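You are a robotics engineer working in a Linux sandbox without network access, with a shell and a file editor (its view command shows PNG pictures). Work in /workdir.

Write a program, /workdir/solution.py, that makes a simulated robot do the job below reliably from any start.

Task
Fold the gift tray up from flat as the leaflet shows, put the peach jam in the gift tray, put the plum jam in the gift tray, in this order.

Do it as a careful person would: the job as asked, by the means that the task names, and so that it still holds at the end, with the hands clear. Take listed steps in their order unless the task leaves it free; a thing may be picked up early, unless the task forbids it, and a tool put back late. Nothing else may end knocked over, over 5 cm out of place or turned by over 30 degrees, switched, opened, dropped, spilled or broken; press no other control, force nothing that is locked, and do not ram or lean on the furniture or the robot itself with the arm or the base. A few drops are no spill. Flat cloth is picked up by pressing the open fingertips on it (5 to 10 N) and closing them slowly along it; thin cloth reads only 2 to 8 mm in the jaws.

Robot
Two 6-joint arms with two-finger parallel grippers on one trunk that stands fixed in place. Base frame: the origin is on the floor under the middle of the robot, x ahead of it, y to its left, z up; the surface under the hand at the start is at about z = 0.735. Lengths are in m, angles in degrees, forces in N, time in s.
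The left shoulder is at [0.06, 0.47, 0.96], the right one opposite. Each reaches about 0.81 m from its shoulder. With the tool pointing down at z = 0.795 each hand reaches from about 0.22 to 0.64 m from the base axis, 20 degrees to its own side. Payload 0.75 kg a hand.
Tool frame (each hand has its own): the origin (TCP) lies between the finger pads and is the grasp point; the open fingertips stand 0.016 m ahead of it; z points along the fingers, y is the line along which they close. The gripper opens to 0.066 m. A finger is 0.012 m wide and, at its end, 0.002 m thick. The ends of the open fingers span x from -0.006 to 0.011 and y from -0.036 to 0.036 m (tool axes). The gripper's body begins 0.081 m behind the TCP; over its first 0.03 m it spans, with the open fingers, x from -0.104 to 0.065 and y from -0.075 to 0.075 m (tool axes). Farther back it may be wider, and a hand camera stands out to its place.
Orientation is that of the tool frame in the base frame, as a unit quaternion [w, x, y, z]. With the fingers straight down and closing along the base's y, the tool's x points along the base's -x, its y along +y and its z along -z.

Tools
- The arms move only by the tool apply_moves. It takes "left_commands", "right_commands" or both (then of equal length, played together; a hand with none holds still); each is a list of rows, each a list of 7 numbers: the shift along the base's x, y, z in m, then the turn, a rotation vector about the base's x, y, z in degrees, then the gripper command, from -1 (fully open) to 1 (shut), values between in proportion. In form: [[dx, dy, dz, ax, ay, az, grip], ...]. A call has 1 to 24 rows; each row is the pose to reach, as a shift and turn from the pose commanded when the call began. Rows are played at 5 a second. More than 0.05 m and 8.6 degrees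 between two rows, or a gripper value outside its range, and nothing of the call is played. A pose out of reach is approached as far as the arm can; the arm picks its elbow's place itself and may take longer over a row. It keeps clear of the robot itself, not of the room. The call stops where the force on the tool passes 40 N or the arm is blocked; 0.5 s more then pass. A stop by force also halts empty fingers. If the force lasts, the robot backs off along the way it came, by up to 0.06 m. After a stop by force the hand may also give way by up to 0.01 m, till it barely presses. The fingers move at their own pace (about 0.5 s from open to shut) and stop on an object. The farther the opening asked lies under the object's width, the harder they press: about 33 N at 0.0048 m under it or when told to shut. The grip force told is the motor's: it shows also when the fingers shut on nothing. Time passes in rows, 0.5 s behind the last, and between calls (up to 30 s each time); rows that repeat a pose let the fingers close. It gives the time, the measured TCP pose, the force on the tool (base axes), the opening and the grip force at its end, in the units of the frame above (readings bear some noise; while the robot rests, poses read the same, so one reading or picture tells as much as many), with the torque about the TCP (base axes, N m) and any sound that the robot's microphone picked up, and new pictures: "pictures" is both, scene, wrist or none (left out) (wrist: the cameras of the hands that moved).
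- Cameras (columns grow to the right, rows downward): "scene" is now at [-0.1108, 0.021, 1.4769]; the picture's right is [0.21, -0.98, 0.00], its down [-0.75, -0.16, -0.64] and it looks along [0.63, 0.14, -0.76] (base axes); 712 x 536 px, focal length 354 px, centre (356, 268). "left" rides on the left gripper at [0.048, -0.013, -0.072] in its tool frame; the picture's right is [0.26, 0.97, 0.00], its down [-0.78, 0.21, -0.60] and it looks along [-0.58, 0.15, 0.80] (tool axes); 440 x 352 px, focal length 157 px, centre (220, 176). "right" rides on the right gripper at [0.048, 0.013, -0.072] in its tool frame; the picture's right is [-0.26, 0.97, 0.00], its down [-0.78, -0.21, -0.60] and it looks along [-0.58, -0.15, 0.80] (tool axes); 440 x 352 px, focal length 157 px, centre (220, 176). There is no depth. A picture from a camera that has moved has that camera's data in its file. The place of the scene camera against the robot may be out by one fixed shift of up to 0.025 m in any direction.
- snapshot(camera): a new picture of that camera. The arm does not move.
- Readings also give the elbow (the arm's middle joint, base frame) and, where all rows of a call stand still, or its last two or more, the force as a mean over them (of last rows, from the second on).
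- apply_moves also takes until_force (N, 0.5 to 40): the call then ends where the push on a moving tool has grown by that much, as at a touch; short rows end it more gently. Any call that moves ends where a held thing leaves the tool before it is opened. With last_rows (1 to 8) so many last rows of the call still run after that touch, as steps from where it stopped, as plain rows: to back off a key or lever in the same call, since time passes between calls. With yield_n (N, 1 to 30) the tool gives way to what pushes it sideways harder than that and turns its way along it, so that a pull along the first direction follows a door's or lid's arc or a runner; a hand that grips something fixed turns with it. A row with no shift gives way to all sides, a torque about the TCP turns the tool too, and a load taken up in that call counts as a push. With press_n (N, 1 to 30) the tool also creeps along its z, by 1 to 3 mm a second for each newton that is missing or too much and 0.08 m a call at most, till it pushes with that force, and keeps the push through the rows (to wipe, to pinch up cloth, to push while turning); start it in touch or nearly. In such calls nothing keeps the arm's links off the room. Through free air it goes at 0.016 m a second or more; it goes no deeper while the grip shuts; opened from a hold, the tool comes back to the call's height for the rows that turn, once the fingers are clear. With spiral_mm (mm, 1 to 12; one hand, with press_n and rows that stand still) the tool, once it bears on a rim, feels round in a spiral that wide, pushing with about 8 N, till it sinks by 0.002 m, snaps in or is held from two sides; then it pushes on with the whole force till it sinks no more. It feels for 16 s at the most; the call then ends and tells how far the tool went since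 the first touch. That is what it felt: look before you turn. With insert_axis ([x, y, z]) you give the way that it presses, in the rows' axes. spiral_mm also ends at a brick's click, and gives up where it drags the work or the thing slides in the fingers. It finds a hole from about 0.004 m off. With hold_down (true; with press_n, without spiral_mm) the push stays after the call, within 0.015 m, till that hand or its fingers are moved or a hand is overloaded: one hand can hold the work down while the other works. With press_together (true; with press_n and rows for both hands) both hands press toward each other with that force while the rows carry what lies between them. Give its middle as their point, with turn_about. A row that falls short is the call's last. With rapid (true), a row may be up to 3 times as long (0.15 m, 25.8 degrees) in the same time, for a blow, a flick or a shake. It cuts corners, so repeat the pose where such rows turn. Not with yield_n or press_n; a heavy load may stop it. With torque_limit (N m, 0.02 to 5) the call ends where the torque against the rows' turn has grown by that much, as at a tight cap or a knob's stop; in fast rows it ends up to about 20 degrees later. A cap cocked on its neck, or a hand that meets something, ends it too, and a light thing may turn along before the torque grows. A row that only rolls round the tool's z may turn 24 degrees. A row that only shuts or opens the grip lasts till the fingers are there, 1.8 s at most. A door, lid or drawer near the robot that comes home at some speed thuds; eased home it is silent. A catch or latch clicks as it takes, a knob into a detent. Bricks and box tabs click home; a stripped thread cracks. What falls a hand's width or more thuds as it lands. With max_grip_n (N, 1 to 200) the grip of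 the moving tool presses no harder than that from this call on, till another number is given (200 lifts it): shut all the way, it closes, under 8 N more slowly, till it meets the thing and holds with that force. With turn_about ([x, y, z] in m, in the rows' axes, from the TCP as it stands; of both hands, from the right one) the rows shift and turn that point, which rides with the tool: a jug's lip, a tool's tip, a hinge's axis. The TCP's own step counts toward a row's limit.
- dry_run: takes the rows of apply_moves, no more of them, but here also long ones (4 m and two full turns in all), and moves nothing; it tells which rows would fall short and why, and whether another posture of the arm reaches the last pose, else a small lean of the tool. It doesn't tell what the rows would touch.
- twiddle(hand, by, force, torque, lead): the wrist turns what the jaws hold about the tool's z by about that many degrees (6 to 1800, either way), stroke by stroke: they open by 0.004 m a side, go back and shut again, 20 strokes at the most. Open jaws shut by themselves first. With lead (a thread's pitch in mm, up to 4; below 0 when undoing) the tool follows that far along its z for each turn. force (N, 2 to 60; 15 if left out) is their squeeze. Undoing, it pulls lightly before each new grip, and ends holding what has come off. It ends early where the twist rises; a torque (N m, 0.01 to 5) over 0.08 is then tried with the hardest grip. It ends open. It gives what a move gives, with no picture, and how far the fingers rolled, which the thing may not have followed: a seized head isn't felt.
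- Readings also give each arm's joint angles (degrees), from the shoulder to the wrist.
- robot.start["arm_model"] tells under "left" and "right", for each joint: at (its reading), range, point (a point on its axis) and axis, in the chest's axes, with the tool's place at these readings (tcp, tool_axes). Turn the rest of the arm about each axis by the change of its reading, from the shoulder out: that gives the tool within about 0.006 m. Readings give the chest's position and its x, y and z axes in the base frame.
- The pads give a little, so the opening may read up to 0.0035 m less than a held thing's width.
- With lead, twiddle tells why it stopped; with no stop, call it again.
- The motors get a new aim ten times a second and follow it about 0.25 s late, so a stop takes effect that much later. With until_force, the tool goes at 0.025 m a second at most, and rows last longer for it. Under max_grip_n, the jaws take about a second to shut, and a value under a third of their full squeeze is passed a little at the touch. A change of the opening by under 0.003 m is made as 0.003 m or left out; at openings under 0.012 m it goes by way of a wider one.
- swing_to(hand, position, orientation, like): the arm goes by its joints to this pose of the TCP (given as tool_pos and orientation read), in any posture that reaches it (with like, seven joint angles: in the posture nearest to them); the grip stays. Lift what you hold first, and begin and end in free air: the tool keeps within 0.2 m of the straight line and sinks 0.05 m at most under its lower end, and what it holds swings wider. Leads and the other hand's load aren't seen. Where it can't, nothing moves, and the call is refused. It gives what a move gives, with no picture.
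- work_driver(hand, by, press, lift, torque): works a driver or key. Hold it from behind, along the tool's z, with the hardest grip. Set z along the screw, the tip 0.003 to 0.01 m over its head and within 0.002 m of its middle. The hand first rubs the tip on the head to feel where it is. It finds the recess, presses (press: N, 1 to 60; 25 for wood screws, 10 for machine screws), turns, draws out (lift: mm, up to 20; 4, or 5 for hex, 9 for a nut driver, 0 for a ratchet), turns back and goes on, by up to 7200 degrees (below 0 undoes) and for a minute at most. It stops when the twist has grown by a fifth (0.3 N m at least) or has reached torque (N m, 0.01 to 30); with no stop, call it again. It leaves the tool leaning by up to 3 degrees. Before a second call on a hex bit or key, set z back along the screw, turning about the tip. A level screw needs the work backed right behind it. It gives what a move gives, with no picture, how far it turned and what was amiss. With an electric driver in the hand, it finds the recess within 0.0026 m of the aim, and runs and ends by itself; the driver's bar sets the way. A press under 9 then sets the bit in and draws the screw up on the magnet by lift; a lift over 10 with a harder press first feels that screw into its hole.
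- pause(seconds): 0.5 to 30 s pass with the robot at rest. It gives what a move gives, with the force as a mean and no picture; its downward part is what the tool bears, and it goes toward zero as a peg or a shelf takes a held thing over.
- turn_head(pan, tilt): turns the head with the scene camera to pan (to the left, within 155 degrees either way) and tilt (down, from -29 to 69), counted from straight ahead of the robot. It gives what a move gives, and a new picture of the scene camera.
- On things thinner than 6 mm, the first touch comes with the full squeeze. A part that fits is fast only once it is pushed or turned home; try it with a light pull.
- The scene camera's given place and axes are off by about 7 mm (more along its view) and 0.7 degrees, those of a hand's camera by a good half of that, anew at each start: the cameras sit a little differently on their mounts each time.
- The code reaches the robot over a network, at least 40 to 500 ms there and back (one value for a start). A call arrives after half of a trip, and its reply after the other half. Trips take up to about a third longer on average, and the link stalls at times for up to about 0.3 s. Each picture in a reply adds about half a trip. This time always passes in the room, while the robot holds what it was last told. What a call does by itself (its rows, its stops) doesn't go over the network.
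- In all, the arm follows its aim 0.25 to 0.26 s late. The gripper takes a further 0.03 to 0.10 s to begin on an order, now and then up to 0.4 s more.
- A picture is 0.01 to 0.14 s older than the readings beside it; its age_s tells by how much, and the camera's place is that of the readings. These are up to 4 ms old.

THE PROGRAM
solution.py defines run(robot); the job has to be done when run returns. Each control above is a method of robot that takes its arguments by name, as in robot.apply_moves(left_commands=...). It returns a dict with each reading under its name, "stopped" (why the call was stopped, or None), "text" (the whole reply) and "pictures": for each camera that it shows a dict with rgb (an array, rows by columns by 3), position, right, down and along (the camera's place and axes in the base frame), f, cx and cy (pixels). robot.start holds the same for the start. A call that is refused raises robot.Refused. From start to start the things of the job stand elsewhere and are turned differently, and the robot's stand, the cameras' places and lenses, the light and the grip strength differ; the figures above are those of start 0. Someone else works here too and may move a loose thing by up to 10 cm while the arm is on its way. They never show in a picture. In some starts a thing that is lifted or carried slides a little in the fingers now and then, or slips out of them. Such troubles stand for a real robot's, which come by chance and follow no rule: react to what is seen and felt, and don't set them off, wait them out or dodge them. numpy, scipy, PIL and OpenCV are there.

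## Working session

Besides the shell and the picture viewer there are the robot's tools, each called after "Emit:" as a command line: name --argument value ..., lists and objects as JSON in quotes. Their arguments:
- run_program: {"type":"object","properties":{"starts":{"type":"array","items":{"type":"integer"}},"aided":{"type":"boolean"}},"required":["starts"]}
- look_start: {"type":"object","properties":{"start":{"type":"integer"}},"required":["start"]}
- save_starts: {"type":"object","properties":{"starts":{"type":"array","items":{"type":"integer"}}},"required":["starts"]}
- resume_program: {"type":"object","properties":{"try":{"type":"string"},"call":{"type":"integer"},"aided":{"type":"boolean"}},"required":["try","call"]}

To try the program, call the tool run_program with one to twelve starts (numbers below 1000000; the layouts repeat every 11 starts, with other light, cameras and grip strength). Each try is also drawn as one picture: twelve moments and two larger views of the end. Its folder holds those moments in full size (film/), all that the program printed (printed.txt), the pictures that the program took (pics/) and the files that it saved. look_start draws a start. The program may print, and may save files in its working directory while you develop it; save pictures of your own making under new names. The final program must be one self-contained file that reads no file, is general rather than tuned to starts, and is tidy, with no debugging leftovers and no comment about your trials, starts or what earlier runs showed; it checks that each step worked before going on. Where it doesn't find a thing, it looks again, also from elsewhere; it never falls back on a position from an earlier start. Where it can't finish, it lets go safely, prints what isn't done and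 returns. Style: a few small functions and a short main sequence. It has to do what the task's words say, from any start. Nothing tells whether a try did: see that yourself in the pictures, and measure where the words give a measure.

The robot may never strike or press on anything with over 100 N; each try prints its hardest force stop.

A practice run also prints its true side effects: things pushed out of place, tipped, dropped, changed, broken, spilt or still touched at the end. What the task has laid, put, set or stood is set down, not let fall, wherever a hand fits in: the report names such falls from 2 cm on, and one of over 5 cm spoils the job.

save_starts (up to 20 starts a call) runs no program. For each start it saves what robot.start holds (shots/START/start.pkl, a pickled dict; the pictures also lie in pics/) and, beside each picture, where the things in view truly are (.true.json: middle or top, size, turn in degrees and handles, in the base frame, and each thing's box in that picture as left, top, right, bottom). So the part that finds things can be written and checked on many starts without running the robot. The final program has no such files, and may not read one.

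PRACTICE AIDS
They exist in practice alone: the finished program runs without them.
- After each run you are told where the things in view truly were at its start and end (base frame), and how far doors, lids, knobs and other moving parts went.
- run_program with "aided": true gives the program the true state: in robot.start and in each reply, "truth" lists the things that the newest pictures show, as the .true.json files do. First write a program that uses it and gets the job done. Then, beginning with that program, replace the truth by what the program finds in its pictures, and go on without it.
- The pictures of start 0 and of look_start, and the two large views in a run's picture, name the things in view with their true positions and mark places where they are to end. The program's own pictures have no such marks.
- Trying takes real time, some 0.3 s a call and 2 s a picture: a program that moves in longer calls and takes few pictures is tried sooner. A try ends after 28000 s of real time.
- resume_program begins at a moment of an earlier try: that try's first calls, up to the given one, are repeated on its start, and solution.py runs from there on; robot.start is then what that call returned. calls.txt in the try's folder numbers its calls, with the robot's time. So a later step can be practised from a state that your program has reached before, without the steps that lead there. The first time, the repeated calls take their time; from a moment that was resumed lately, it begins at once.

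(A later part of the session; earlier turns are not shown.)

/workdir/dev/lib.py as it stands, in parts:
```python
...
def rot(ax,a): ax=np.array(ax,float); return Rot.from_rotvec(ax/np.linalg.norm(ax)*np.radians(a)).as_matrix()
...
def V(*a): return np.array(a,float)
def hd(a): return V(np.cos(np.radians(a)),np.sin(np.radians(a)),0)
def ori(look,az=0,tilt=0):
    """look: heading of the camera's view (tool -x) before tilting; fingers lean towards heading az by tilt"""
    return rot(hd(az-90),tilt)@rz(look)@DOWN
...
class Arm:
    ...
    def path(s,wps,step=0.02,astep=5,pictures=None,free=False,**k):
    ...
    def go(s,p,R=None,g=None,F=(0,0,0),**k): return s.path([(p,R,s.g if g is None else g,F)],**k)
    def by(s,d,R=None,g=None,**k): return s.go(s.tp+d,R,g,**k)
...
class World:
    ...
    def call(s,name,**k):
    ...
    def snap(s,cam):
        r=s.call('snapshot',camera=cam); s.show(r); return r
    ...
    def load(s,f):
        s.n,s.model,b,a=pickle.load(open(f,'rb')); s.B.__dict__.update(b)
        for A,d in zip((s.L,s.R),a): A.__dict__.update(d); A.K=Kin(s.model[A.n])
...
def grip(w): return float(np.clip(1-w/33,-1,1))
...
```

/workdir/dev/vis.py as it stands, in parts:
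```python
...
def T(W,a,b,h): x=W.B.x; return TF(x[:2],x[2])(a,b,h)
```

```bash
cd /workdir; ls; ls dev runs; cat dev/lib.py
```

```text
d.sh
dev
last.sh
mont.py
pics
runs
shots
solution.py
start0
dev:
build.sh
e1.py
e2.py
e3.py
e4.py
e5.py
e6.py
e7.py
fr.py
fr2.py
fr3.py
lib.py
reach.py
rect.py
t1.py
t2.py
t3.py
vis.py

runs:
002_start0
003_start0
004_start1
005_start0
006_start0
007_start0
008_start0
009_start0
010_start0
import numpy as np, json, pickle
from scipy.spatial.transform import Rotation as Rot
from PIL import Image
np.set_printoptions(precision=4,suppress=True,linewidth=200)
TZ=0.735
def quat_R(q): return Rot.from_quat([q[1],q[2],q[3],q[0]]).as_matrix()
def R_quat(R):
    x,y,z,w=Rot.from_matrix(R).as_quat(); return [float(w),float(x),float(y),float(z)]
DOWN=np.array([[-1,0,0],[0,1,0],[0,0,-1.]])
def rot(ax,a): ax=np.array(ax,float); return Rot.from_rotvec(ax/np.linalg.norm(ax)*np.radians(a)).as_matrix()
def rz(a): return rot([0,0,1],a)
def ry(a): return rot([0,1,0],a)
def rx(a): return rot([1,0,0],a)
def V(*a): return np.array(a,float)
def hd(a): return V(np.cos(np.radians(a)),np.sin(np.radians(a)),0)
def ori(look,az=0,tilt=0):
    """look: heading of the camera's view (tool -x) before tilting; fingers lean towards heading az by tilt"""
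    return rot(hd(az-90),tilt)@rz(look)@DOWN
def rv(R): return Rot.from_matrix(R).as_rotvec(degrees=True)
class Kin:
    def __init__(s,m,chest=(0,0,0.96)):
        k=[0,1,3,4,5,6]
        s.at=np.array(m['at'])[k]; s.rng=np.array(m['range'])[k]; s.pt=np.array(m['point'])[k]+chest; s.ax=np.array(m['axis'])[k]
        s.tcp=np.array(m['tcp'])+chest; s.R=Rot.from_matrix(np.array(m['tool_axes']).T).as_matrix()
    def fk(s,q,jac=False):
        R=np.eye(3); t=np.zeros(3); A=[];P=[]
        for i in range(6):
            A.append(R@s.ax[i]); P.append(R@s.pt[i]+t)
            Ri=rot(s.ax[i],q[i]-s.at[i]); t=t+R@(s.pt[i]-Ri@s.pt[i]); R=R@Ri
        p=R@s.tcp+t
        if jac: return p,R@s.R,np.array([np.r_[np.cross(a,p-c),a] for a,c in zip(A,P)]).T
        return p,R@s.R
    def ik(s,p,R,q0=None):
        q=np.array(s.at if q0 is None else q0,float)
        for it in range(100):
            pp,RR,J=s.fk(q,True); e=np.r_[p-pp,np.radians(rv(R@RR.T))]
            if np.abs(e).max()<1e-5: break
            dq=np.degrees(np.linalg.solve(J.T@J+1e-5*np.eye(6),J.T@e)); dq*=min(1,15/np.abs(dq).max())
            q=np.clip(q+dq,s.rng[:,0],s.rng[:,1])
        return q,np.linalg.norm(e[:3])+0.2*np.linalg.norm(e[3:])
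MODEL={'left': {'at': [14.47, 5.48, 0.0, 81.85, -0.06, 93.25, 14.42], 'range': [[-175.0, 175.0], [-104.0, 70.0], [0.0, 0.0], [2.0, 178.0], [-175.0, 175.0], [-105.0, 126.0], [-175.0, 175.0]], 'point': [[0.06, 0.47, -0.048], [0.06, 0.47, 0.0], [0.06, 0.47, 0.0], [0.1451, 0.448, 0.2929], [0.3386, 0.3981, 0.3023], [0.4353, 0.3732, 0.3069], [0.4343, 0.3735, 0.2022]], 'axis': [[0.0, 0.0, -1.0], [0.2498, 0.9683, 0.0], [0.0, 0.0, 0.0], [0.2498, 0.9683, 0.0], [-0.9672, 0.2496, -0.0466], [0.2498, 0.9683, 0.001], [0.0095, -0.0035, 0.9999]], 'slides': [False, False, False, False, False, False, False], 'tcp': [0.4335, 0.3739, 0.1072], 'tool_axes': [[-1.0, 0.0, 0.0087], [0.0, 1.0, 0.0035], [-0.0087, 0.0035, -1.0]]}, 'right': {'at': [55.4, 32.99, 0.0, 56.8, -0.03, 91.06, 55.24], 'range': [[-175.0, 175.0], [-104.0, 70.0], [0.0, 0.0], [2.0, 178.0], [-175.0, 175.0], [-105.0, 126.0], [-175.0, 175.0]], 'point': [[0.06, -0.47, -0.0481], [0.06, -0.47, 0.0], [0.06, -0.47, 0.0], [0.1811, -0.2944, 0.2192], [0.2947, -0.1298, 0.2199], [0.3515, -0.0475, 0.2203], [0.3506, -0.0488, 0.1155]], 'axis': [[0.0, 0.0, 1.0], [-0.8232, 0.5678, 0.0], [0.0, 0.0, 0.0], [-0.8232, 0.5678, 0.0], [0.5678, 0.8232, 0.0036], [-0.8232, 0.5678, -0.0005], [-0.008, -0.0125, -0.9999]], 'slides': [False, False, False, False, False, False, False], 'tcp': [0.3499, -0.05, 0.0205], 'tool_axes': [[-1.0, -0.002, 0.0072], [-0.0021, 0.9999, -0.0125], [-0.0072, -0.0125, -0.9999]]}}
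TIP=V(0.003,0,0.016)
GIVE=V(.12,.17,.17,1.0,.5,1.0)
JI=[0,1,3,4,5,6]
_LOG=[]
def log(*a):
    with open('dbg.txt','a') as f: print(*a,file=f)
def mm(p): return np.round(np.array(p)*1000,1)
class Arm:
    def __init__(s,W,name):
        s.W=W; s.n=name; r=W.last; s.K=Kin(W.model[name]); s.sg=1 if name=='left' else -1
        s.p,s.R=s.meas()
        w=r[name+'_gripper_width']; s.g=-1 if w>0.06 else (1 if w<0.005 else 1-w/0.033)
        s.tp,s.tR=s.tip(),s.pose()[1]
        s.F=np.zeros(3); s.q=s.joints(); s.s=np.zeros(6); s.bias=np.zeros((2,6))
    def meas(s):
        r=s.W.last; return V(*r[s.n+'_tool_pos']),quat_R(r[s.n+'_orientation'])
    def dq(s): return s.W.B.x[s.W.B.SL[s.n]]
    def read_joints(s):
        p,R=s.meas(); return s.K.ik(p,R,np.array(s.W.last[s.n+'_joint angles'])[JI])[0]
    def joints(s): return s.read_joints()+s.dq()
    def pose(s): return s.K.fk(s.joints())
    def tip(s):
        p,R=s.pose(); return p+R@TIP
    def rebase(s,old):
        s.q=s.q+s.dq()-old; p,s.tR=s.K.fk(s.q); s.tp=p+s.tR@TIP
    def force(s): return V(*s.W.last[s.n+'_wrist_force'])
    def lag(s,q,st):
        lev=-s.K.fk(q,True)[2][2]
        up=V(-.17,.17,-.1,-.3,-.33,-.2); dn=V(.2,-.5+6*lev[1],.95,.15,.22,.23)
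        w=(st+1)/2
        return w*(up+s.bias[0])+(1-w)*(dn+s.bias[1])
    def rows(s,wps,step=0.02,astep=5,comp=True):
        out=[]; p,R,g,q,st,F=s.tp,s.tR,s.g,s.q,s.s,s.F
        for w in wps:
            p1=V(*w[0]); R1=R if len(w)<2 or w[1] is None else w[1]; g1=g if len(w)<3 or w[2] is None else w[2]; F1=V(0,0,0) if len(w)<4 else V(*w[3])
            v=rv(R1@R.T); n=int(max(1,np.ceil(np.linalg.norm(p1-p)/step-1e-6),np.ceil(np.linalg.norm(v)/astep-1e-6),np.ceil(np.linalg.norm(F1-F)/6)))
            for i in range(1,n+1):
                Ri=Rot.from_rotvec(v*i/n,degrees=True).as_matrix()@R; pi=p+(p1-p)*i/n
                q1,e=s.K.ik(pi-Ri@TIP,Ri,q)
                if e>1e-3: log('  UNREACHABLE',s.n,mm(pi),round(e,4),q1); raise RuntimeError('unreachable')
                st=np.clip(st+(q1-q)/0.1,-1,1); q=q1
                Fi=F+(F1-F)*i/n; give=GIVE*(s.K.fk(q,True)[2].T@np.r_[Fi,np.cross(Ri@TIP,Fi)])
                pc,Rc=s.K.fk(q-s.dq()-s.lag(q,st)+give)
                out.append((pc,Rc,g1,pi,Ri,q,st,Fi))
            p,R,g,F=p1,R1,g1,F1
        return out
    def rel(s,rows): return [[float(x) for x in (*(r[0]-s.p),*rv(r[1]@s.R.T),r[2])] for r in rows]
    def took(s,row,r,free):
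        s.p,s.R,s.g,s.tp,s.tR,s.q,s.s,s.F=row
        if r['stopped'] or s.n+' hand out of reach' in r['text']:
            s.p,s.R=s.meas(); s.tp,s.tR=s.tip(),s.pose()[1]; s.q=s.joints(); s.report(); return False
        s.report()
        if free:
            e=s.joints()-s.q
            s.bias[0]+=0.3*np.clip(e,-.6,.6)*(s.s>0.99); s.bias[1]+=0.3*np.clip(e,-.6,.6)*(s.s<-0.99)
        return True
    def path(s,wps,step=0.02,astep=5,pictures=None,free=False,**k):
        rows=s.rows(wps,step,astep)
        while rows:
            ch,rows=rows[:24],rows[24:]
            kk=dict(k)
            if pictures and not rows: kk['pictures']=pictures
            r=s.W.call('apply_moves',**{s.n+'_commands':s.rel(ch)},**kk)
            if not s.took(ch[-1],r,free): break
        return r
    def go(s,p,R=None,g=None,F=(0,0,0),**k): return s.path([(p,R,s.g if g is None else g,F)],**k)
    def by(s,d,R=None,g=None,**k): return s.go(s.tp+d,R,g,**k)
    def report(s):
        p,R=s.pose(); r=s.W.last
        extra=[l for l in r['text'].split('\n') if not l.startswith(('left_','right_','clock','chest','head pan','left joints','right joints'))]
        log(f"#{s.W.n} {s.n[0]} aim {mm(s.tp)} d {mm(s.tip()-s.tp)} dq {np.round(s.joints()-s.q,1)} F {s.force()} w {r[s.n+'_gripper_width']}", *extra)
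    def swing(s,p,R,**k):
        s.tp,s.tR=V(*p),R; p=V(*p)-R@TIP
        s.W.call('swing_to',hand=s.n,position=[float(x) for x in p],orientation=R_quat(R),**k); s.p,s.R=p,R; s.q=s.joints(); s.tp,s.tR=s.tip(),s.pose()[1]; s.s=np.zeros(6); s.report()
class World:
    def __init__(s,robot,n=0):
        s.robot=robot; s.last=robot.start; s.n=n; s.truth={t['name']:t for t in robot.start.get('truth') or []}; s.log=[]
        s.model=robot.start.get('arm_model') or MODEL
        s.B=Belief(); s.L=Arm(s,'left'); s.R=Arm(s,'right')
    def call(s,name,**k):
        r=getattr(s.robot,name)(**k)
        s.n+=1
        if 'left_tool_pos' in r: s.last=r
        if r.get('pictures'):
            for t in r.get('truth') or []: s.truth[t['name']]=t
            s.log.append(dict(r,n=s.n,last={k:v for k,v in s.last.items() if k not in('pictures','truth')}))
            for c,p in r['pictures'].items(): Image.fromarray(p['rgb']).save(f'p{s.n:03d}_{c}.png')
            s.save()
        return r
    def snap(s,cam):
        r=s.call('snapshot',camera=cam); s.show(r); return r
    def show(s,r=None):
        r=r or s.last
        T={t['name']:t for t in r.get('truth') or []}
        g=T.get('gift tray',{})
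        log('   TRUTH',g.get('centre'),g.get('yaw'),g.get('tilt'),' '.join(''.join(w[0] for w in n.split()[2:])+':%g'%t['now'] for n,t in sorted(T.items()) if 'now' in t))
    def tray(s):
        T=s.truth; a=V(*T['gift tray']['centre']); return a,T['gift tray']['yaw']
    def dump(s):
        pickle.dump((s.n,s.model,s.B.__dict__,[{k:v for k,v in A.__dict__.items() if k not in('W','K')} for A in(s.L,s.R)]),open(f'state{s.n:03d}.pkl','wb'))
    def load(s,f):
        s.n,s.model,b,a=pickle.load(open(f,'rb')); s.B.__dict__.update(b)
        for A,d in zip((s.L,s.R),a): A.__dict__.update(d); A.K=Kin(s.model[A.n])
    def save(s): pickle.dump(s.log,open('log.pkl','wb'))

def frame(W):
    c,yaw=W.tray(); c[2]=TZ
    return c,yaw
def TF(c,yaw):
    u,v,z=hd(yaw),hd(yaw+90),V(0,0,1)
    return lambda a,b,h:V(c[0],c[1],TZ)+(a*u+b*v+h*z)/1000
def wrap(a,m=360): return (a+m/2)%m-m/2

def grip(w): return float(np.clip(1-w/33,-1,1))
def truth_init(W):
    c,yaw=frame(W); B=W.B; B.x[:3]=c[0],c[1],B.x[2]+wrap(yaw-B.x[2],180); B.loosen(slice(0,3),V(.002,.002,1))
```

```bash
cd /workdir; cat dev/vis.py; cat dev/e7.py; cat dev/build.sh d.sh last.sh mont.py
```

```text
import cv2
from scipy import ndimage
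CARD=0.003
def sym(half): return [(u,v) for u,v in half]+[(u,-v) for u,v in half[::-1]]
# panel outlines in mm: first number runs away from the crease, second along it
FLOOR=np.array([(93.2,56.5),(-93.2,56.5),(-93.2,-56.5),(93.2,-56.5)])
WALL=np.array(sym([(0,90),(53.5,90)]))
EAR=np.array([(0,3),(47,4),(52,7),(52,36),(27,50),(0,51.5)])
OUTER=np.array(sym([(0,58.5),(53.2,58.5)]))
TOP=np.array(sym([(0,54.3),(6.7,54.3)]))
INNER=np.array(sym([(0,54.2),(51,51.6)]))
SLOT=np.array([(84.3,18),(84.3,42),(88.9,42),(88.9,18)])
# state: x, y, yaw, walls (v+, v-), ears (u+v+, u+v-, u-v+, u-v-), outer, top, inner of u+, then of u-
def turn(a,b,deg):
    c,s=np.cos(np.radians(deg)),np.sin(np.radians(deg)); return c*a+s*b,c*b-s*a
def panels(st):
    """each panel: origin, axis away from the crease, axis along it, inner normal, outline"""
    u,v,z=hd(st[2]),hd(st[2]+90),V(0,0,1); c=V(st[0],st[1],TZ+CARD/2); out=[(c,u,v,z,FLOOR)]
    for j,sv in enumerate((1,-1)):
        o=c+sv*v*0.0565; a,n=turn(sv*v,z,st[3+j]); out.append((o,a,u,n,WALL))
        for i,su in enumerate((1,-1)):
            e,m=turn(su*u,n,st[5+2*i+j]); out.append((o+su*u*0.09,e,a,m,EAR))
    for i,su in enumerate((1,-1)):
        o,a,n=c+su*u*0.0932,su*u,z
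        for k,shape in enumerate((OUTER,TOP,INNER)):
            a,n=turn(a,n,st[9+3*i+k]); out.append((o,a,v,n,shape)); o=o+a*shape[:,0].max()/1000
    return out
def project(pic,P):
    d=P-pic['position']; z=np.maximum(d@pic['along'],0.01)
    return np.stack([pic['cx']-0.5+pic['f']*(d@pic['right'])/z,pic['cy']-0.5+pic['f']*(d@pic['down'])/z],-1)
def moved(pic,c,about=None):
    """the picture with its camera shifted by c[:3] and turned by c[3:] (degrees) about a point"""
    R=Rot.from_rotvec(c[3:],degrees=True).as_matrix(); o=pic['position'] if about is None else about
    return dict(pic,position=o+c[:3]+R@(pic['position']-o),**{k:R@pic[k] for k in('right','down','along')})
def redness(rgb):
    im=cv2.GaussianBlur(rgb.astype('f4'),(0,0),0.6)
    r,g,b=im[...,0],im[...,1],im[...,2]
    return r-1.9*g+0.45*b, (r-g)/(r+g+8), r
def sample(im,p): return ndimage.map_coordinates(im,[p[...,1],p[...,0]],order=1,mode='nearest')
def samples(step=4.0):
    S=[]
    for k,(o,a,b,n,shape) in enumerate(panels(np.zeros(15))):
        loops=[(shape,1)]+([(SLOT*[su,sv],-1) for su in(1,-1) for sv in(1,-1)] if k==0 else [])
        for poly,sg in loops:
            mid=poly.mean(0)
            for p,q in zip(poly,np.roll(poly,-1,0)):
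                L=np.linalg.norm(q-p); t=(q-p)/L; nrm=V(t[1],-t[0]); nrm*=np.sign(nrm@(p-mid))*sg
                if sg<0 and L<6: continue
                for s in np.arange(2.5,L-2,step): S.append((k,*(p+t*s),*t,*nrm,sg))
    return np.array(S)
EDGE=samples()
def frames(st): return np.array([p[:4] for p in panels(st)])
def place(F,S,xy,side):
    f=F[S[:,0].astype(int)]
    return f[:,0]+(xy[:,:1]*f[:,1]+xy[:,1:]*f[:,2])/1000+side[:,None]*f[:,3]*CARD/2
def silhouette(pic,st,grow=0):
    m=np.zeros(pic['rgb'].shape[:2],'u1')
    for o,a,b,n,shape in panels(st):
        P=o+(shape[:,:1]*a+shape[:,1:]*b)/1000+n*CARD/2*np.sign((pic['position']-o)@n)
        if ((P-pic['position'])@pic['along']).min()>0.012: cv2.fillConvexPoly(m,np.round(project(pic,P)*16).astype('i4'),1,shift=4)
    return m
def covered(pic,st,P,skip):
    """whether the rays to P meet a panel other than skip; also whether they do so in front of P"""
    d=P-pic['position']; any_=np.zeros(len(P),bool); front=any_.copy()
    for k,(o,a,b,n,shape) in enumerate(panels(st)):
        o=o+n*CARD/2*np.sign((pic['position']-o)@n)
        t=((o-pic['position'])@n)/(d@n+1e-12); h=pic['position']+t[:,None]*d-o
        xy=np.stack([h@a,h@b],-1)*1000; e=np.roll(shape,-1,0)-shape
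        cr=(e[:,0]*(xy[:,1:]-shape[:,1])-e[:,1]*(xy[:,:1]-shape[:,0]))/np.linalg.norm(e,axis=1)
        hit=((cr>-0.3).all(1)|(cr<0.3).all(1))&(t>0)&(skip!=k)
        any_|=hit; front|=hit&(t<0.99)
    return any_,front
def matches(pic,st,reach):
    """outline points of the model and where the card's edge is seen along their normals"""
    if 'red' not in pic: pic['red']=redness(pic['rgb'])
    lin,ratio,bright=pic['red']; H,Wd=lin.shape
    F=frames(st); S=EDGE; f=F[S[:,0].astype(int)]
    side=np.sign(((pic['position']-f[:,0])*f[:,3]).sum(1))
    P=place(F,S,S[:,1:3],side); p=project(pic,P)
    t=project(pic,place(F,S,S[:,1:3]+S[:,3:5],side))-p; out=project(pic,place(F,S,S[:,1:3]+S[:,5:7],side))-p
    n=np.stack([t[:,1],-t[:,0]],-1)/(np.linalg.norm(t,axis=1,keepdims=True)+1e-9); w=(n*out).sum(1); n*=np.sign(w)[:,None]; w=np.abs(w)
    ok=(p[:,0]>3)&(p[:,0]<Wd-4)&(p[:,1]>3)&(p[:,1]<H-4)&((P-pic['position'])@pic['along']>0.02)&(w>0.08)
    slot=S[:,7]<0
    ok&=np.where(slot,(w>0.55)&(reach<4),True)
    for gap in (1.0,3.0,6.0):
        ok&=~covered(pic,st,place(F,S,S[:,1:3]+S[:,5:7]*gap,side),S[:,0])[0]
    S,side,p,n=S[ok],side[ok],p[ok],n[ok]
    r=np.arange(-reach-2.5,reach+2.51,0.5); line=p[:,None]+r[:,None]*n[:,None]
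    L,Q,B=sample(lin,line),sample(ratio,line),sample(bright,line)
    card=(Q>0.36)&(B>45); other=(Q<0.3)&(B>55)
    m=len(r)-10; idx=np.arange(m)+5
    good=card[:,idx-3]&card[:,idx-5]&~card[:,idx+3]&(other[:,idx+3]|other[:,idx+5]|(S[:,7:8]<0))
    slope=L[:,idx-1]-L[:,idx+1]; score=np.where(good,slope/(1+(r[idx]/reach)**2),0)
    j=score.argmax(1); i=np.arange(len(j)); found=score[i,j]>8
    win=(j+5)[:,None]+np.arange(-3,4); g=np.maximum(L[i[:,None],win-1]-L[i[:,None],win+1],0)**2
    off=(g*r[win]).sum(1)/(g.sum(1)+1e-9)
    return S[found],side[found],(p+off[:,None]*n)[found],n[found],len(S)
def fit(pics,st0,st_sd,cam0,cam_sd,reaches=(14,10,6,4,3,2.5),about=None):
    """Gauss-Newton fit of the tray's state and of each camera's correction, with priors"""
    x0=np.r_[st0,np.ravel(cam0)].astype(float); sd=np.r_[st_sd,np.ravel(cam_sd)].astype(float); free=np.flatnonzero(sd>0); x=x0.copy()
    eps=np.r_[1e-4,1e-4,[.05]*13,([1e-4]*3+[.05]*3)*len(pics)]
    about=about or [None]*len(pics)
    for p in pics:
        if 'red' not in p: p['red']=redness(p['rgb'])
    cam=lambda x,i:moved(pics[i],x[15+6*i:21+6*i],about[i])
    for reach in reaches:
        M=[matches(cam(x,i),x[:15],reach) for i in range(len(pics))]
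        def res(x):
            F=frames(x[:15])
            return np.concatenate([((project(cam(x,i),place(F,S,S[:,1:3],side))-q)*n).sum(1) for i,(S,side,q,n,_) in enumerate(M)])
        r=res(x); J=np.array([(res(x+eps*(np.arange(len(x))==k))-r)/eps[k] for k in free]).T.reshape(len(r),len(free))
        dx=np.zeros(len(free))
        for scale in (reach/1.5,reach/2.5,reach/4,reach/4):
            w=1/(1+((r+J@dx)/scale)**2)/max(reach/2,1.5)**2
            A=(J.T*w)@J+np.diag(sd[free]**-2); dx=-np.linalg.solve(A,(J.T*w)@r+(x-x0)[free]/sd[free]**2)
        x[free]+=dx; r=res(x)
    err=np.zeros(len(x)); err[free]=np.sqrt(np.diag(np.linalg.inv(A)))
    return dict(st=x[:15],cam=x[15:].reshape(-1,6),sd=err,good=int((np.abs(r)<1).sum()),of=sum(m[4] for m in M),rms=float(np.sqrt(np.mean(np.minimum(r**2,1)))) if len(r) else 1.0,pics=[cam(x,i) for i in range(len(pics))],M=M,r=r)
def overlay(pic,st,M=None,s=2):
    im=cv2.resize(pic['rgb'],None,fx=s,fy=s,interpolation=cv2.INTER_CUBIC)
    for o,a,b,n,shape in panels(st):
        P=o+(shape[:,:1]*a+shape[:,1:]*b)/1000+n*CARD/2*np.sign((pic['position']-o)@n)
        if ((P-pic['position'])@pic['along']).min()>0.012: cv2.polylines(im,[np.round(((project(pic,P)+.5)*s-.5)*16).astype('i4')],True,(0,255,255),1,cv2.LINE_AA,4)
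    if M is not None:
        for q in M[2]: cv2.circle(im,tuple(np.round((q+.5)*s-.5).astype(int).tolist()),1,(0,255,0),-1)
    return im
FINGER=np.array([(0.0109,0.0403,0.001),(0.008,0.033,0.016),(-0.002,0.033,0.016),(-0.0048,0.033,0.001)])
def nominal_cam(pic,side):
    s=1 if side=='left' else -1
    return dict(pic,position=V(0.0483,-s*0.0129,-0.072),right=V(s*0.256,0.9667,0),down=V(-0.7757,s*0.2053,-0.5968),along=V(-0.5768,s*0.153,0.8024))
def finger_lines(cam,fing=None):
    fing=FINGER if fing is None else fing
    P,N=[],[]
    for s in(1,-1):
        c=project(cam,fing*[1,s,1]); mid=c.mean(0)
        for a,b in zip(c,c[1:]):
            n=V(b[1]-a[1],a[0]-b[0]); n*=np.sign(n@(a-mid))/np.linalg.norm(n)
            for t in np.linspace(0.2,0.8,7): P.append(a+t*(b-a)); N.append(n)
    return np.array(P),np.array(N)
def find_mount(pic,side,full=False):
    from scipy.optimize import least_squares
    cam0=nominal_cam(pic,side); val=cv2.GaussianBlur(pic['rgb'].max(2).astype('f4'),(0,0),0.7); soft=np.minimum(cv2.GaussianBlur(val,(0,0),1.0),110)
    best=(-1e9,None); g=np.arange(-16,16.1,1.5); shifts=np.stack(np.meshgrid(g,g),-1).reshape(-1,2)/1000
    P0=np.concatenate([FINGER*[1,s,1] for s in(1,-1)]); depth=((P0-cam0['position'])@cam0['along']).mean()
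    for d in np.arange(-0.018,0.0181,0.003):
        cam=moved(cam0,np.r_[d*cam0['along'],0,0,0]); p,n=finger_lines(cam)
        q=p[None]-(shifts*cam['f']/(depth-d))[:,None]
        sc=(sample(soft,q+2.5*n)-2*sample(soft,q-2.5*n)).mean(1); k=sc.argmax()
        if sc[k]>best[0]: best=(sc[k],np.r_[d*cam0['along']+shifts[k,0]*cam0['right']+shifts[k,1]*cam0['down'],0,0,0])
    c=best[1]
    for reach in(4,3,2):
        p,n=finger_lines(moved(cam0,c)); r=np.arange(-reach-1,reach+1.01,0.5)
        g=np.maximum(np.gradient(sample(val,p[:,None]+r[:,None]*n[:,None]),axis=1),0)
        g=np.where(g>0.5*g.max(1,keepdims=True),g,0)**2; q=p+n*((g*r).sum(1)/(g.sum(1)+1e-9))[:,None]
        s=least_squares(lambda c:np.r_[((finger_lines(moved(cam0,c))[0]-q)*n).sum(1),c[:3]/0.005,c[3:]/0.4],c,loss='soft_l1',f_scale=0.7,x_scale=[.001]*3+[.5]*3); c=s.x
    fitness=float((np.abs(s.fun[:-6])<0.8).mean())
    return (c,fitness,q,n) if full else (c,fitness)

class Belief:
    """tray state (15), joint offsets of the left and right arm (6 each), scene camera correction (6)"""
    SL={'left':slice(15,21),'right':slice(21,27),'scene':slice(27,33)}
    def __init__(s):
        s.x=np.zeros(33); s.P=np.diag(np.r_[.1,.1,30,np.full(12,.2),[.5,.6,.6,2.5,2.5,3.5]*2,[.012]*3,[.7]*3]**2); s.mount={}
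    def loosen(s,idx,sd,mean=None):
        idx=np.r_[idx]; s.P[idx,idx]+=np.broadcast_to(sd,len(idx))**2.
        if mean is not None: s.x[idx]=mean
    def camera(s,v,x):
        c=x[s.SL[v['name']]]
        if v['name']=='scene': return moved(v,c)
        c=v['J']@c; return moved(v,np.r_[np.radians(c[:3]),c[3:]],v['tcp'])
    def update(s,views,reaches=(14,10,6,4,3,2.5),start=None,keep=True):
        x0=s.x.copy(); x=x0.copy() if start is None else start.copy(); I0=np.linalg.inv(s.P)
        eps=np.r_[1e-4,1e-4,[.05]*13,[.02]*12,[1e-4]*3,[.02]*3]
        free=np.unique(np.r_[(slice(0,15),*(s.SL[v['name']] for v in views))])
        for v in views:
            if 'red' not in v: v['red']=redness(v['rgb'])
        for reach in reaches:
            rs=[max(2.5,reach*(0.4 if v['name']=='scene' else 1)) for v in views]
            M=[matches(s.camera(v,x),x[:15],q) for v,q in zip(views,rs)]
            sc=np.concatenate([np.full(len(m[0]),q) for m,q in zip(M,rs)])
            def res(x):
                F=frames(x[:15])
                return np.concatenate([((project(s.camera(v,x),place(F,S,S[:,1:3],side))-q)*n).sum(1) for v,(S,side,q,n,_) in zip(views,M)])
            r=res(x); J=np.zeros((len(r),33))
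            for k in free: J[:,k]=(res(x+eps*(np.arange(33)==k))-r)/eps[k]
            dx=np.zeros(33)
            for f in (1.5,2.5,4,4):
                w=1/(1+((r+J@dx)*f/sc)**2)/np.maximum(sc/2,1.5)**2
                A=(J.T*w)@J+I0; dx=-np.linalg.solve(A,(J.T*w)@r+I0@(x-x0))
            x=x+dx; r=res(x)
        out=dict(x=x,P=np.linalg.inv(A),good=int((np.abs(r)<1).sum()),of=sum(m[4] for m in M),M=M)
        if keep: s.x,s.P=out['x'],out['P']
        return out
def view(W,r,name):
    v=dict(r['pictures'][name],name=name)
    if name=='scene': return v
    A=W.L if name=='left' else W.R; p,R=A.meas()
    if name not in W.B.mount:
        W.B.mount[name],ft=find_mount(v,name); log('   mount',name,mm(W.B.mount[name][:3]),W.B.mount[name][3:],ft)
    m=W.B.mount[name]; v=moved(v,np.r_[R@m[:3],R@m[3:]])
    v['tcp']=p; v['J']=A.K.fk(A.read_joints(),True)[2]
    return v
def look(W,*names,r=None,**k):
    views=[view(W,r if r and n in r['pictures'] else W.call('snapshot',camera=n),n) for n in names]
    B=W.B; old={A.n:A.dq() .copy() for A in(W.L,W.R)}
    for n in names:
        if n!='scene': B.loosen(B.SL[n],V(.1,.1,.1,.4,.4,.4))
    f=B.update(views,**k)
    for v,M in zip(views,f['M']): Image.fromarray(overlay(B.camera(v,B.x),B.x[:15],M)).save(f"o{W.n:03d}_{v['name']}.png")
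    for A in(W.L,W.R): A.rebase(old[A.n])
    sd=np.sqrt(np.diag(B.P))
    log('   LOOK',names,f['good'],f['of'],mm(B.x[:2]),round(B.x[2],1),' '.join('%s:%.0f~%.0f'%(n,a,b) for n,a,b in zip('w+ w- e++ e+- e-+ e-- o+ t+ i+ o- t- i-'.split(),B.x[3:15],sd[3:15]) if abs(a)>2 or b>2),*[np.round(B.x[B.SL[n]],1) for n in names if n!='scene'])
    W.show(W.log[-1])
    for n in names:
        if n!='scene': log('      tip in tray',n,local(W,(W.L if n=='left' else W.R).tip()))
    return f
def local(W,p):
    x=W.B.x; return mm(rz(x[2]).T@(p-V(x[0],x[1],TZ)))
def T(W,a,b,h): x=W.B.x; return TF(x[:2],x[2])(a,b,h)
def pinch(W,A,u,sv,look_dir,vin,w,tilt,h=3):
    yaw=W.B.x[2]; az=yaw+90*sv
    o=ori(yaw+look_dir,az,tilt); e=rot(hd(az-90),tilt)@hd(az)
    return T(W,u,sv*vin,h)+e*w/2000,o,grip(w)
def run(robot):
    W=World(robot); L,R=W.L,W.R; B=W.B
    W.load('/workdir/runs/008_start0/state014.pkl')
    F=(0,0,-18)
    p,o,g=pinch(W,R,0,1,180,47,65,-1.5)
    R.go(p,o,F=F); W.snap('right')
    R.path([(p,o,grip(58),F)]*4,max_grip_n=5); W.snap('right')
    for w,t in ((63,4),(63,10),(62,20),(61,30),(60,45)):
        R.go(*pinch(W,R,0,1,180,47,w,t)[:2],g=grip(w-7),F=F,astep=2); W.snap('right')
    R.go(R.tp,g=-1,F=F); W.snap('right')
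    R.by(V(0,0,.06)); W.snap('right')
    W.call('pause',seconds=10); W.snap('right')
#!/bin/bash
cd /workdir/dev; cat lib.py vis.py "$@" > ../solution.py
#!/bin/bash
# compact view of the newest run's debug log
cd $(/workdir/last.sh); pwd; cut -c1-${W:-200} dbg.txt | sed -E 's/ [a-z]{2,3}:-?0(\.[0-2])?( |$)/ /g; s/ [a-z]{2,3}:-?0(\.[0-2])?( |$)/ /g; s/ [a-z]{2,3}:-?0(\.[0-2])?( |$)/ /g; s/ [a-z]{2,3}:-?0(\.[0-2])?( |$)/ /g; s/ +/ /g; s/\[ /[/g; s/ \]/]/g' | grep -E "${1:-.}"; tail -1 calls.txt; tail -5 printed.txt
#!/bin/bash
ls -d /workdir/runs/* | tail -1
import sys
from PIL import Image, ImageDraw
# usage: mont.py out cols scale rot180 files...
out=sys.argv[1]; cols=int(sys.argv[2]); s=float(sys.argv[3]); rot=int(sys.argv[4]); fs=sys.argv[5:]
ims=[Image.open(f).convert('RGB') for f in fs]
ims=[i.rotate(180) if rot and i.size[0]==440 else i for i in ims]
ims=[i.resize((int(i.size[0]*s),int(i.size[1]*s)),Image.LANCZOS) for i in ims]
w=max(i.size[0] for i in ims); h=max(i.size[1] for i in ims)
M=Image.new('RGB',(w*cols,h*((len(ims)+cols-1)//cols)))
for k,i in enumerate(ims):
    ImageDraw.Draw(i).text((3,3),fs[k].split('/')[-1],fill=(255,255,0))
    M.paste(i,((k%cols)*w,(k//cols)*h))
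M.save(out)
```

View /workdir/start0/pics/000_scene.png

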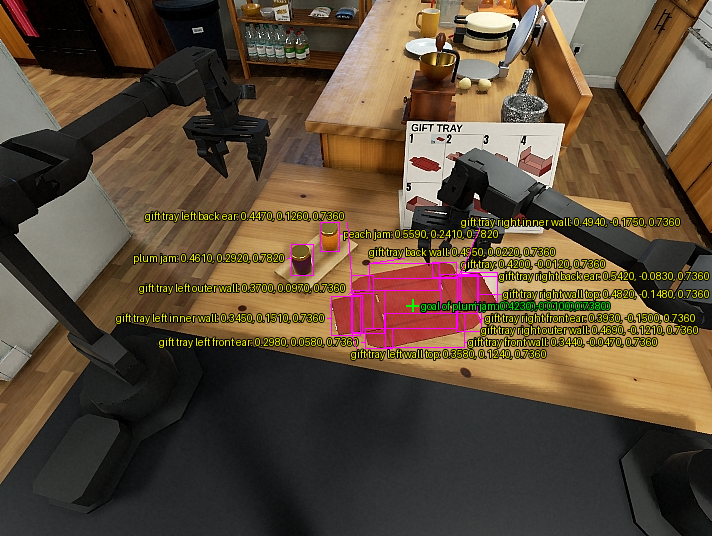

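```bash
cd /workdir; ./d.sh; ls runs/010_start0; ls pics | head -30; cat shots/0/pics/*scene*.true.json | head -150
```

```text
/workdir/runs/010_start0
#15 r aim [462.8 -128.6 737.1] d [-0. -0.7 0.3] dq [0. -0.2 0.4 -0.2 -0.3 -0.1] F [14.9 11.2 6.3] w 0.0652
 TRUTH [0.391, -0.155, 0.736] -69.0 0 
#17 r aim [462.8 -128.6 737.1] d [-1. -1. 0.5] dq [0. -0.4 0.7 -0.1 -0.4 -0.2] F [7.6 5.5 5.2] w 0.0608
 TRUTH [0.391, -0.156, 0.736] -69.0 0 bw:0.3 
#19 r aim [461.8 -129. 740.2] d [-0.5 -0.7 0.1] dq [-0.1 -0.2 0.3 0.1 -0.2 -0.2] F [15. 12.1 6.6] w 0.0604
 TRUTH [0.39, -0.156, 0.736] -69.0 0 bw:6.6 low:0.3 
#21 r aim [461.4 -129.1 743.5] d [-0.8 -1.1 0.2] dq [-0.1 -0.2 0.3 0.4 -0. -0.3] F [13. 10.7 4.5] w 0.06
 TRUTH [0.39, -0.156, 0.736] -69.0 0 bw:13.2 low:0.3 
#23 r aim [459.7 -129.8 748.6] d [-2.3 -1.7 -0.2] dq [-0.1 -0.2 0.1 1.2 0.6 -1.1] F [8.1 8.3 6.8] w 0.0548
 TRUTH [0.39, -0.156, 0.736] -69.0 0 low:0.3 
#25 r aim [457.1 -130.8 753.2] d [-2.2 -1. -0.] dq [0.1 -0.2 0.2 0.9 0.5 -0.1] F [6.3 9.1 5.3] w 0.0548
 TRUTH [0.39, -0.156, 0.736] -69.0 0 low:0.3 
#27 r aim [452.3 -132.6 759.2] d [-3.3 -1. -1.9] dq [-0.1 -0.2 0.5 -0.2 -0.9 0.5] F [-0.9 -2.2 17.8] w 0.0528
 TRUTH [0.39, -0.156, 0.736] -69.0 0 low:0.3 
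#29 r aim [452.3 -132.6 759.2] d [-1.1 0.1 1.5] dq [0. -0.4 0.2 0.4 -0.4 -0.6] F [2.5 -2.1 17.4] w 0.0632
 TRUTH [0.39, -0.156, 0.736] -69.0 0 low:0.4 
#31 r aim [452.3 -132.6 819.2] d [-2.2 0.4 -1.5] dq [0.1 0. 0.2 -0.2 -0.2 -0.] F [1.2 4.1 -6.9] w 0.0656
 TRUTH [0.385, -0.159, 0.736] -69.0 0 
 TRUTH [0.385, -0.159, 0.736] -69.0 0 
34 44.7 s snapshot
calls.txt
dbg.txt
film
film.png
log.pkl
p016_right.png
p018_right.png
p020_right.png
p022_right.png
p024_right.png
p026_right.png
p028_right.png
p030_right.png
p032_right.png
p034_right.png
pics
printed.txt
solution.py
{"time_s": 0.0, "things": [{"name": "gift tray", "centre": [0.42, -0.012, 0.736], "size": [0.186, 0.113, 0.003], "yaw": -66.0, "tilt": 0, "foot_top_z": [0.735, 0.738], "box": [373, 278, 457, 328]}, {"name": "peach jam", "centre": [0.559, 0.241, 0.782], "size": [0.05, 0.05, 0.071], "yaw": 71.0, "tilt": 0, "foot_top_z": [0.747, 0.818], "box": [320, 222, 339, 251]}, {"name": "gift tray inside", "top": [0.423, -0.01, 0.738], "size": [0.142, 0.086], "yaw": -66.0}, {"name": "plum jam", "centre": [0.461, 0.292, 0.782], "size": [0.05, 0.05, 0.071], "yaw": 51.0, "tilt": 0, "foot_top_z": [0.747, 0.818], "box": [291, 244, 313, 275]}, {"name": "gift tray front wall", "centre": [0.344, -0.047, 0.736], "moves": "turns", "axis": [-0.41, 0.91, 0.0], "pivot": [0.368, -0.035, 0.736], "now": -0.0, "shut_open": [90.0, 0.0], "box": [385, 313, 464, 347]}, {"name": "gift tray right front ear", "centre": [0.393, -0.15, 0.736], "handles": [[0.405, -0.167, 0.736]], "moves": "turns", "axis": [-0.91, -0.41, 0.0], "pivot": [0.381, -0.129, 0.736], "now": -0.0, "shut_open": [90.0, 0.0], "box": [456, 310, 481, 331]}, {"name": "gift tray left front ear", "centre": [0.298, 0.058, 0.736], "handles": [[0.293, 0.078, 0.736]], "moves": "turns", "axis":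 [0.91, 0.41, 0.0], "pivot": [0.306, 0.035, 0.736], "now": -0.0, "shut_open": [90.0, 0.0], "box": [365, 328, 392, 348]}, {"name": "gift tray right outer wall", "centre": [0.469, -0.121, 0.736], "moves": "turns", "axis": [-0.91, -0.41, 0.0], "pivot": [0.458, -0.097, 0.736], "now": 0.0, "shut_open": [90.0, 0.0], "box": [440, 274, 477, 313]}, {"name": "gift tray left outer wall", "centre": [0.37, 0.097, 0.736], "moves": "turns", "axis": [0.91, 0.41, 0.0], "pivot": [0.381, 0.073, 0.736], "now": 0.0, "shut_open": [90.0, 0.0], "box": [352, 290, 384, 333]}, {"name": "gift tray right wall top", "centre": [0.482, -0.148, 0.736], "moves": "turns", "axis": [-0.91, -0.41, 0.0], "pivot": [0.48, -0.145, 0.736], "now": -0.0, "shut_open": [90.0, 0.0], "box": [459, 275, 478, 308]}, {"name": "gift tray back wall", "centre": [0.495, 0.022, 0.736], "moves": "turns", "axis": [0.41, -0.91, 0.0], "pivot": [0.471, 0.011, 0.736], "now": -0.0, "shut_open": [90.0, 0.0], "box": [369, 263, 439, 290]}, {"name": "gift tray left wall top", "centre": [0.358, 0.124, 0.736], "moves": "turns", "axis": [0.91, 0.41, 0.0], "pivot": [0.359, 0.121, 0.736], "now": -0.0, "shut_open": [90.0, 0.0], "box": [351, 295, 362, 332]}, {"name": "gift tray right inner wall", "centre": [0.494, -0.175, 0.736], "handles": [[0.501, -0.192, 0.736]], "moves": "turns", "axis": [-0.91, -0.41, 0.0], "pivot": [0.483, -0.151, 0.736], "now": -0.0, "shut_open": [90.0, 0.0], "box": [461, 272, 497, 308]}, {"name": "gift tray right back ear", "centre": [0.542, -0.083, 0.736], "handles": [[0.546, -0.102, 0.736]], "moves": "turns", "axis": [-0.91, -0.41, 0.0], "pivot": [0.533, -0.059, 0.736], "now": -0.0, "shut_open": [90.0, 0.0], "box": [432, 262, 456, 277]}, {"name": "gift tray left back ear", "centre": [0.447, 0.126, 0.736], "handles": [[0.435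, 0.142, 0.736]], "moves": "turns", "axis": [0.91, 0.41, 0.0], "pivot": [0.459, 0.104, 0.736], "now": 0.0, "shut_open": [90.0, 0.0], "box": [351, 275, 373, 293]}, {"name": "gift tray left inner wall", "centre": [0.345, 0.151, 0.736], "handles": [[0.338, 0.168, 0.736]], "moves": "turns", "axis": [0.91, 0.41, 0.0], "pivot": [0.356, 0.127, 0.736], "now": -0.0, "shut_open": [90.0, 0.0], "box": [331, 296, 360, 335]}]}
```

```bash
cd /workdir/dev; cat > e8.py <<'E'
def pinch(W,A,u,sv,look_dir,vin,w,tilt,h=3):
    yaw=W.B.x[2]; az=yaw+90*sv
    o=ori(yaw+look_dir,az,tilt); e=rot(hd(az-90),tilt)@hd(az)
    return T(W,u,sv*vin,h)+e*w/2000,o,grip(w)
def run(robot):
    W=World(robot); L,R=W.L,W.R; B=W.B
    W.load('/workdir/runs/008_start0/state014.pkl')
    F=(0,0,-18)
    p,o,g=pinch(W,R,0,1,180,47,65,-1.5)
    R.go(p,o,F=F)
    R.path([(p,o,1,F)],max_grip_n=7); W.snap('right')
    wp=[(*pinch(W,R,0,1,180,47,w,t)[:2],1,F) for w,t in ((63,4),(63,10),(62,20),(61,30),(60,40))]
    R.path(wp,astep=4); W.snap('right')
    R.go(R.tp,g=-1,F=F); W.snap('right')
    R.by(V(0,0,.06)); W.snap('right')
    W.call('pause',seconds=10); W.snap('right')
E
./build.sh e8.py
```

```text
(no output)
```

Emit:
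resume_program --try "008_start0" --call 14 --aided true

```text
start 0: the program ran to its end; ended at 43 s after 11 calls; force stops 0; side effects: none; picture: runs/011_start0/film.png
truly, at the start (base frame, m): gift tray middle [0.42, -0.012, 0.736], turned -66.0 degrees; peach jam middle [0.559, 0.241, 0.782], turned 71.0 degrees; gift tray inside top [0.423, -0.01, 0.738], turned -66.0 degrees; plum jam middle [0.461, 0.292, 0.782], turned 51.0 degrees; gift tray front wall middle [0.344, -0.047, 0.736], turned to -0.0 degrees (shut 90.0, open 0.0); gift tray right front ear middle [0.393, -0.15, 0.736], turned to -0.0 degrees (shut 90.0, open 0.0); gift tray left front ear middle [0.298, 0.058, 0.736], turned to -0.0 degrees (shut 90.0, open 0.0); gift tray right outer wall middle [0.469, -0.121, 0.736], turned to 0.0 degrees (shut 90.0, open 0.0); gift tray left outer wall middle [0.37, 0.097, 0.736], turned to 0.0 degrees (shut 90.0, open 0.0); gift tray right wall top middle [0.482, -0.148, 0.736], turned to -0.0 degrees (shut 90.0, open 0.0); gift tray back wall middle [0.495, 0.022, 0.736], turned to -0.0 degrees (shut 90.0, open 0.0); gift tray left wall top middle [0.358, 0.124, 0.736], turned to -0.0 degrees (shut 90.0, open 0.0); gift tray right inner wall middle [0.494, -0.175, 0.736], turned to -0.0 degrees (shut 90.0, open 0.0); gift tray right back ear middle [0.542, -0.083, 0.736], turned to -0.0 degrees (shut 90.0, open 0.0); gift tray left back ear middle [0.447, 0.126, 0.736], turned to 0.0 degrees (shut 90.0, open 0.0); gift tray left inner wall middle [0.345, 0.151, 0.736], turned to -0.0 degrees (shut 90.0, open 0.0)
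truly, at the end (base frame, m): gift tray middle [0.386, -0.16, 0.736], turned -70.0 degrees; peach jam middle [0.559, 0.241, 0.782], turned 71.0 degrees; gift tray inside top [0.389, -0.159, 0.738], turned -70.0 degrees; plum jam middle [0.461, 0.292, 0.782], turned 51.0 degrees; gift tray back wall middle [0.464, -0.131, 0.737], turned to 0.1 degrees (shut 90.0, open 0.0); gift tray left back ear middle [0.422, -0.024, 0.737], turned to 0.2 degrees (shut 90.0, open 0.0); gift tray left outer wall middle [0.344, -0.047, 0.737], turned to 0.1 degrees (shut 90.0, open 0.0); gift tray right outer wall middle [0.427, -0.272, 0.737], turned to 0.3 degrees (shut 90.0, open 0.0); gift tray front wall middle [0.308, -0.189, 0.737], turned to 0.2 degrees (shut 90.0, open 0.0); gift tray left wall top middle [0.333, -0.019, 0.737], turned to -0.1 degrees (shut 90.0, open 0.0); gift tray right wall top middle [0.438, -0.3, 0.737], turned to 0.1 degrees (shut 90.0, open 0.0); gift tray left front ear middle [0.269, -0.081, 0.737], turned to 0.0 degrees (shut 90.0, open 0.0); gift tray left inner wall middle [0.323, 0.008, 0.737], turned to -0.0 degrees (shut 90.0, open 0.0); gift tray right front ear middle [0.349, -0.296, 0.737], turned to 0.1 degrees (shut 90.0, open 0.0); gift tray right inner wall middle [0.448, -0.328, 0.737], turned to 0.0 degrees (shut 90.0, open 0.0); small jam board middle [0.51, 0.267, 0.741], turned 63.0 degrees
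truly, parts that move: gift tray front wall turns from 90 (shut) to 0 (open) degrees: -0 at the start, -0 to 0.2 on the way, 0.2 at the end; gift tray right front ear turns from 90 (shut) to 0 (open) degrees: -0 at the start, -0 to 0.1 on the way, 0.1 at the end; gift tray left front ear turns from 90 (shut) to 0 (open) degrees: -0 at the start, -0 to -0 on the way, 0 at the end; gift tray right outer wall turns from 90 (shut) to 0 (open) degrees: 0 at the start, 0 to 0.3 on the way, 0.3 at the end; gift tray left outer wall turns from 90 (shut) to 0 (open) degrees: 0 at the start, 0 to 0.4 on the way, 0.1 at the end; gift tray right wall top turns from 90 (shut) to 0 (open) degrees: -0 at the start, -0 to 0.1 on the way, 0.1 at the end; gift tray back wall turns from 90 (shut) to 0 (open) degrees: -0 at the start, -0 to 0.2 on the way, 0.1 at the end; gift tray left wall top turns from 90 (shut) to 0 (open) degrees: -0 at the start, -0.1 to -0 on the way, -0.1 at the end
```

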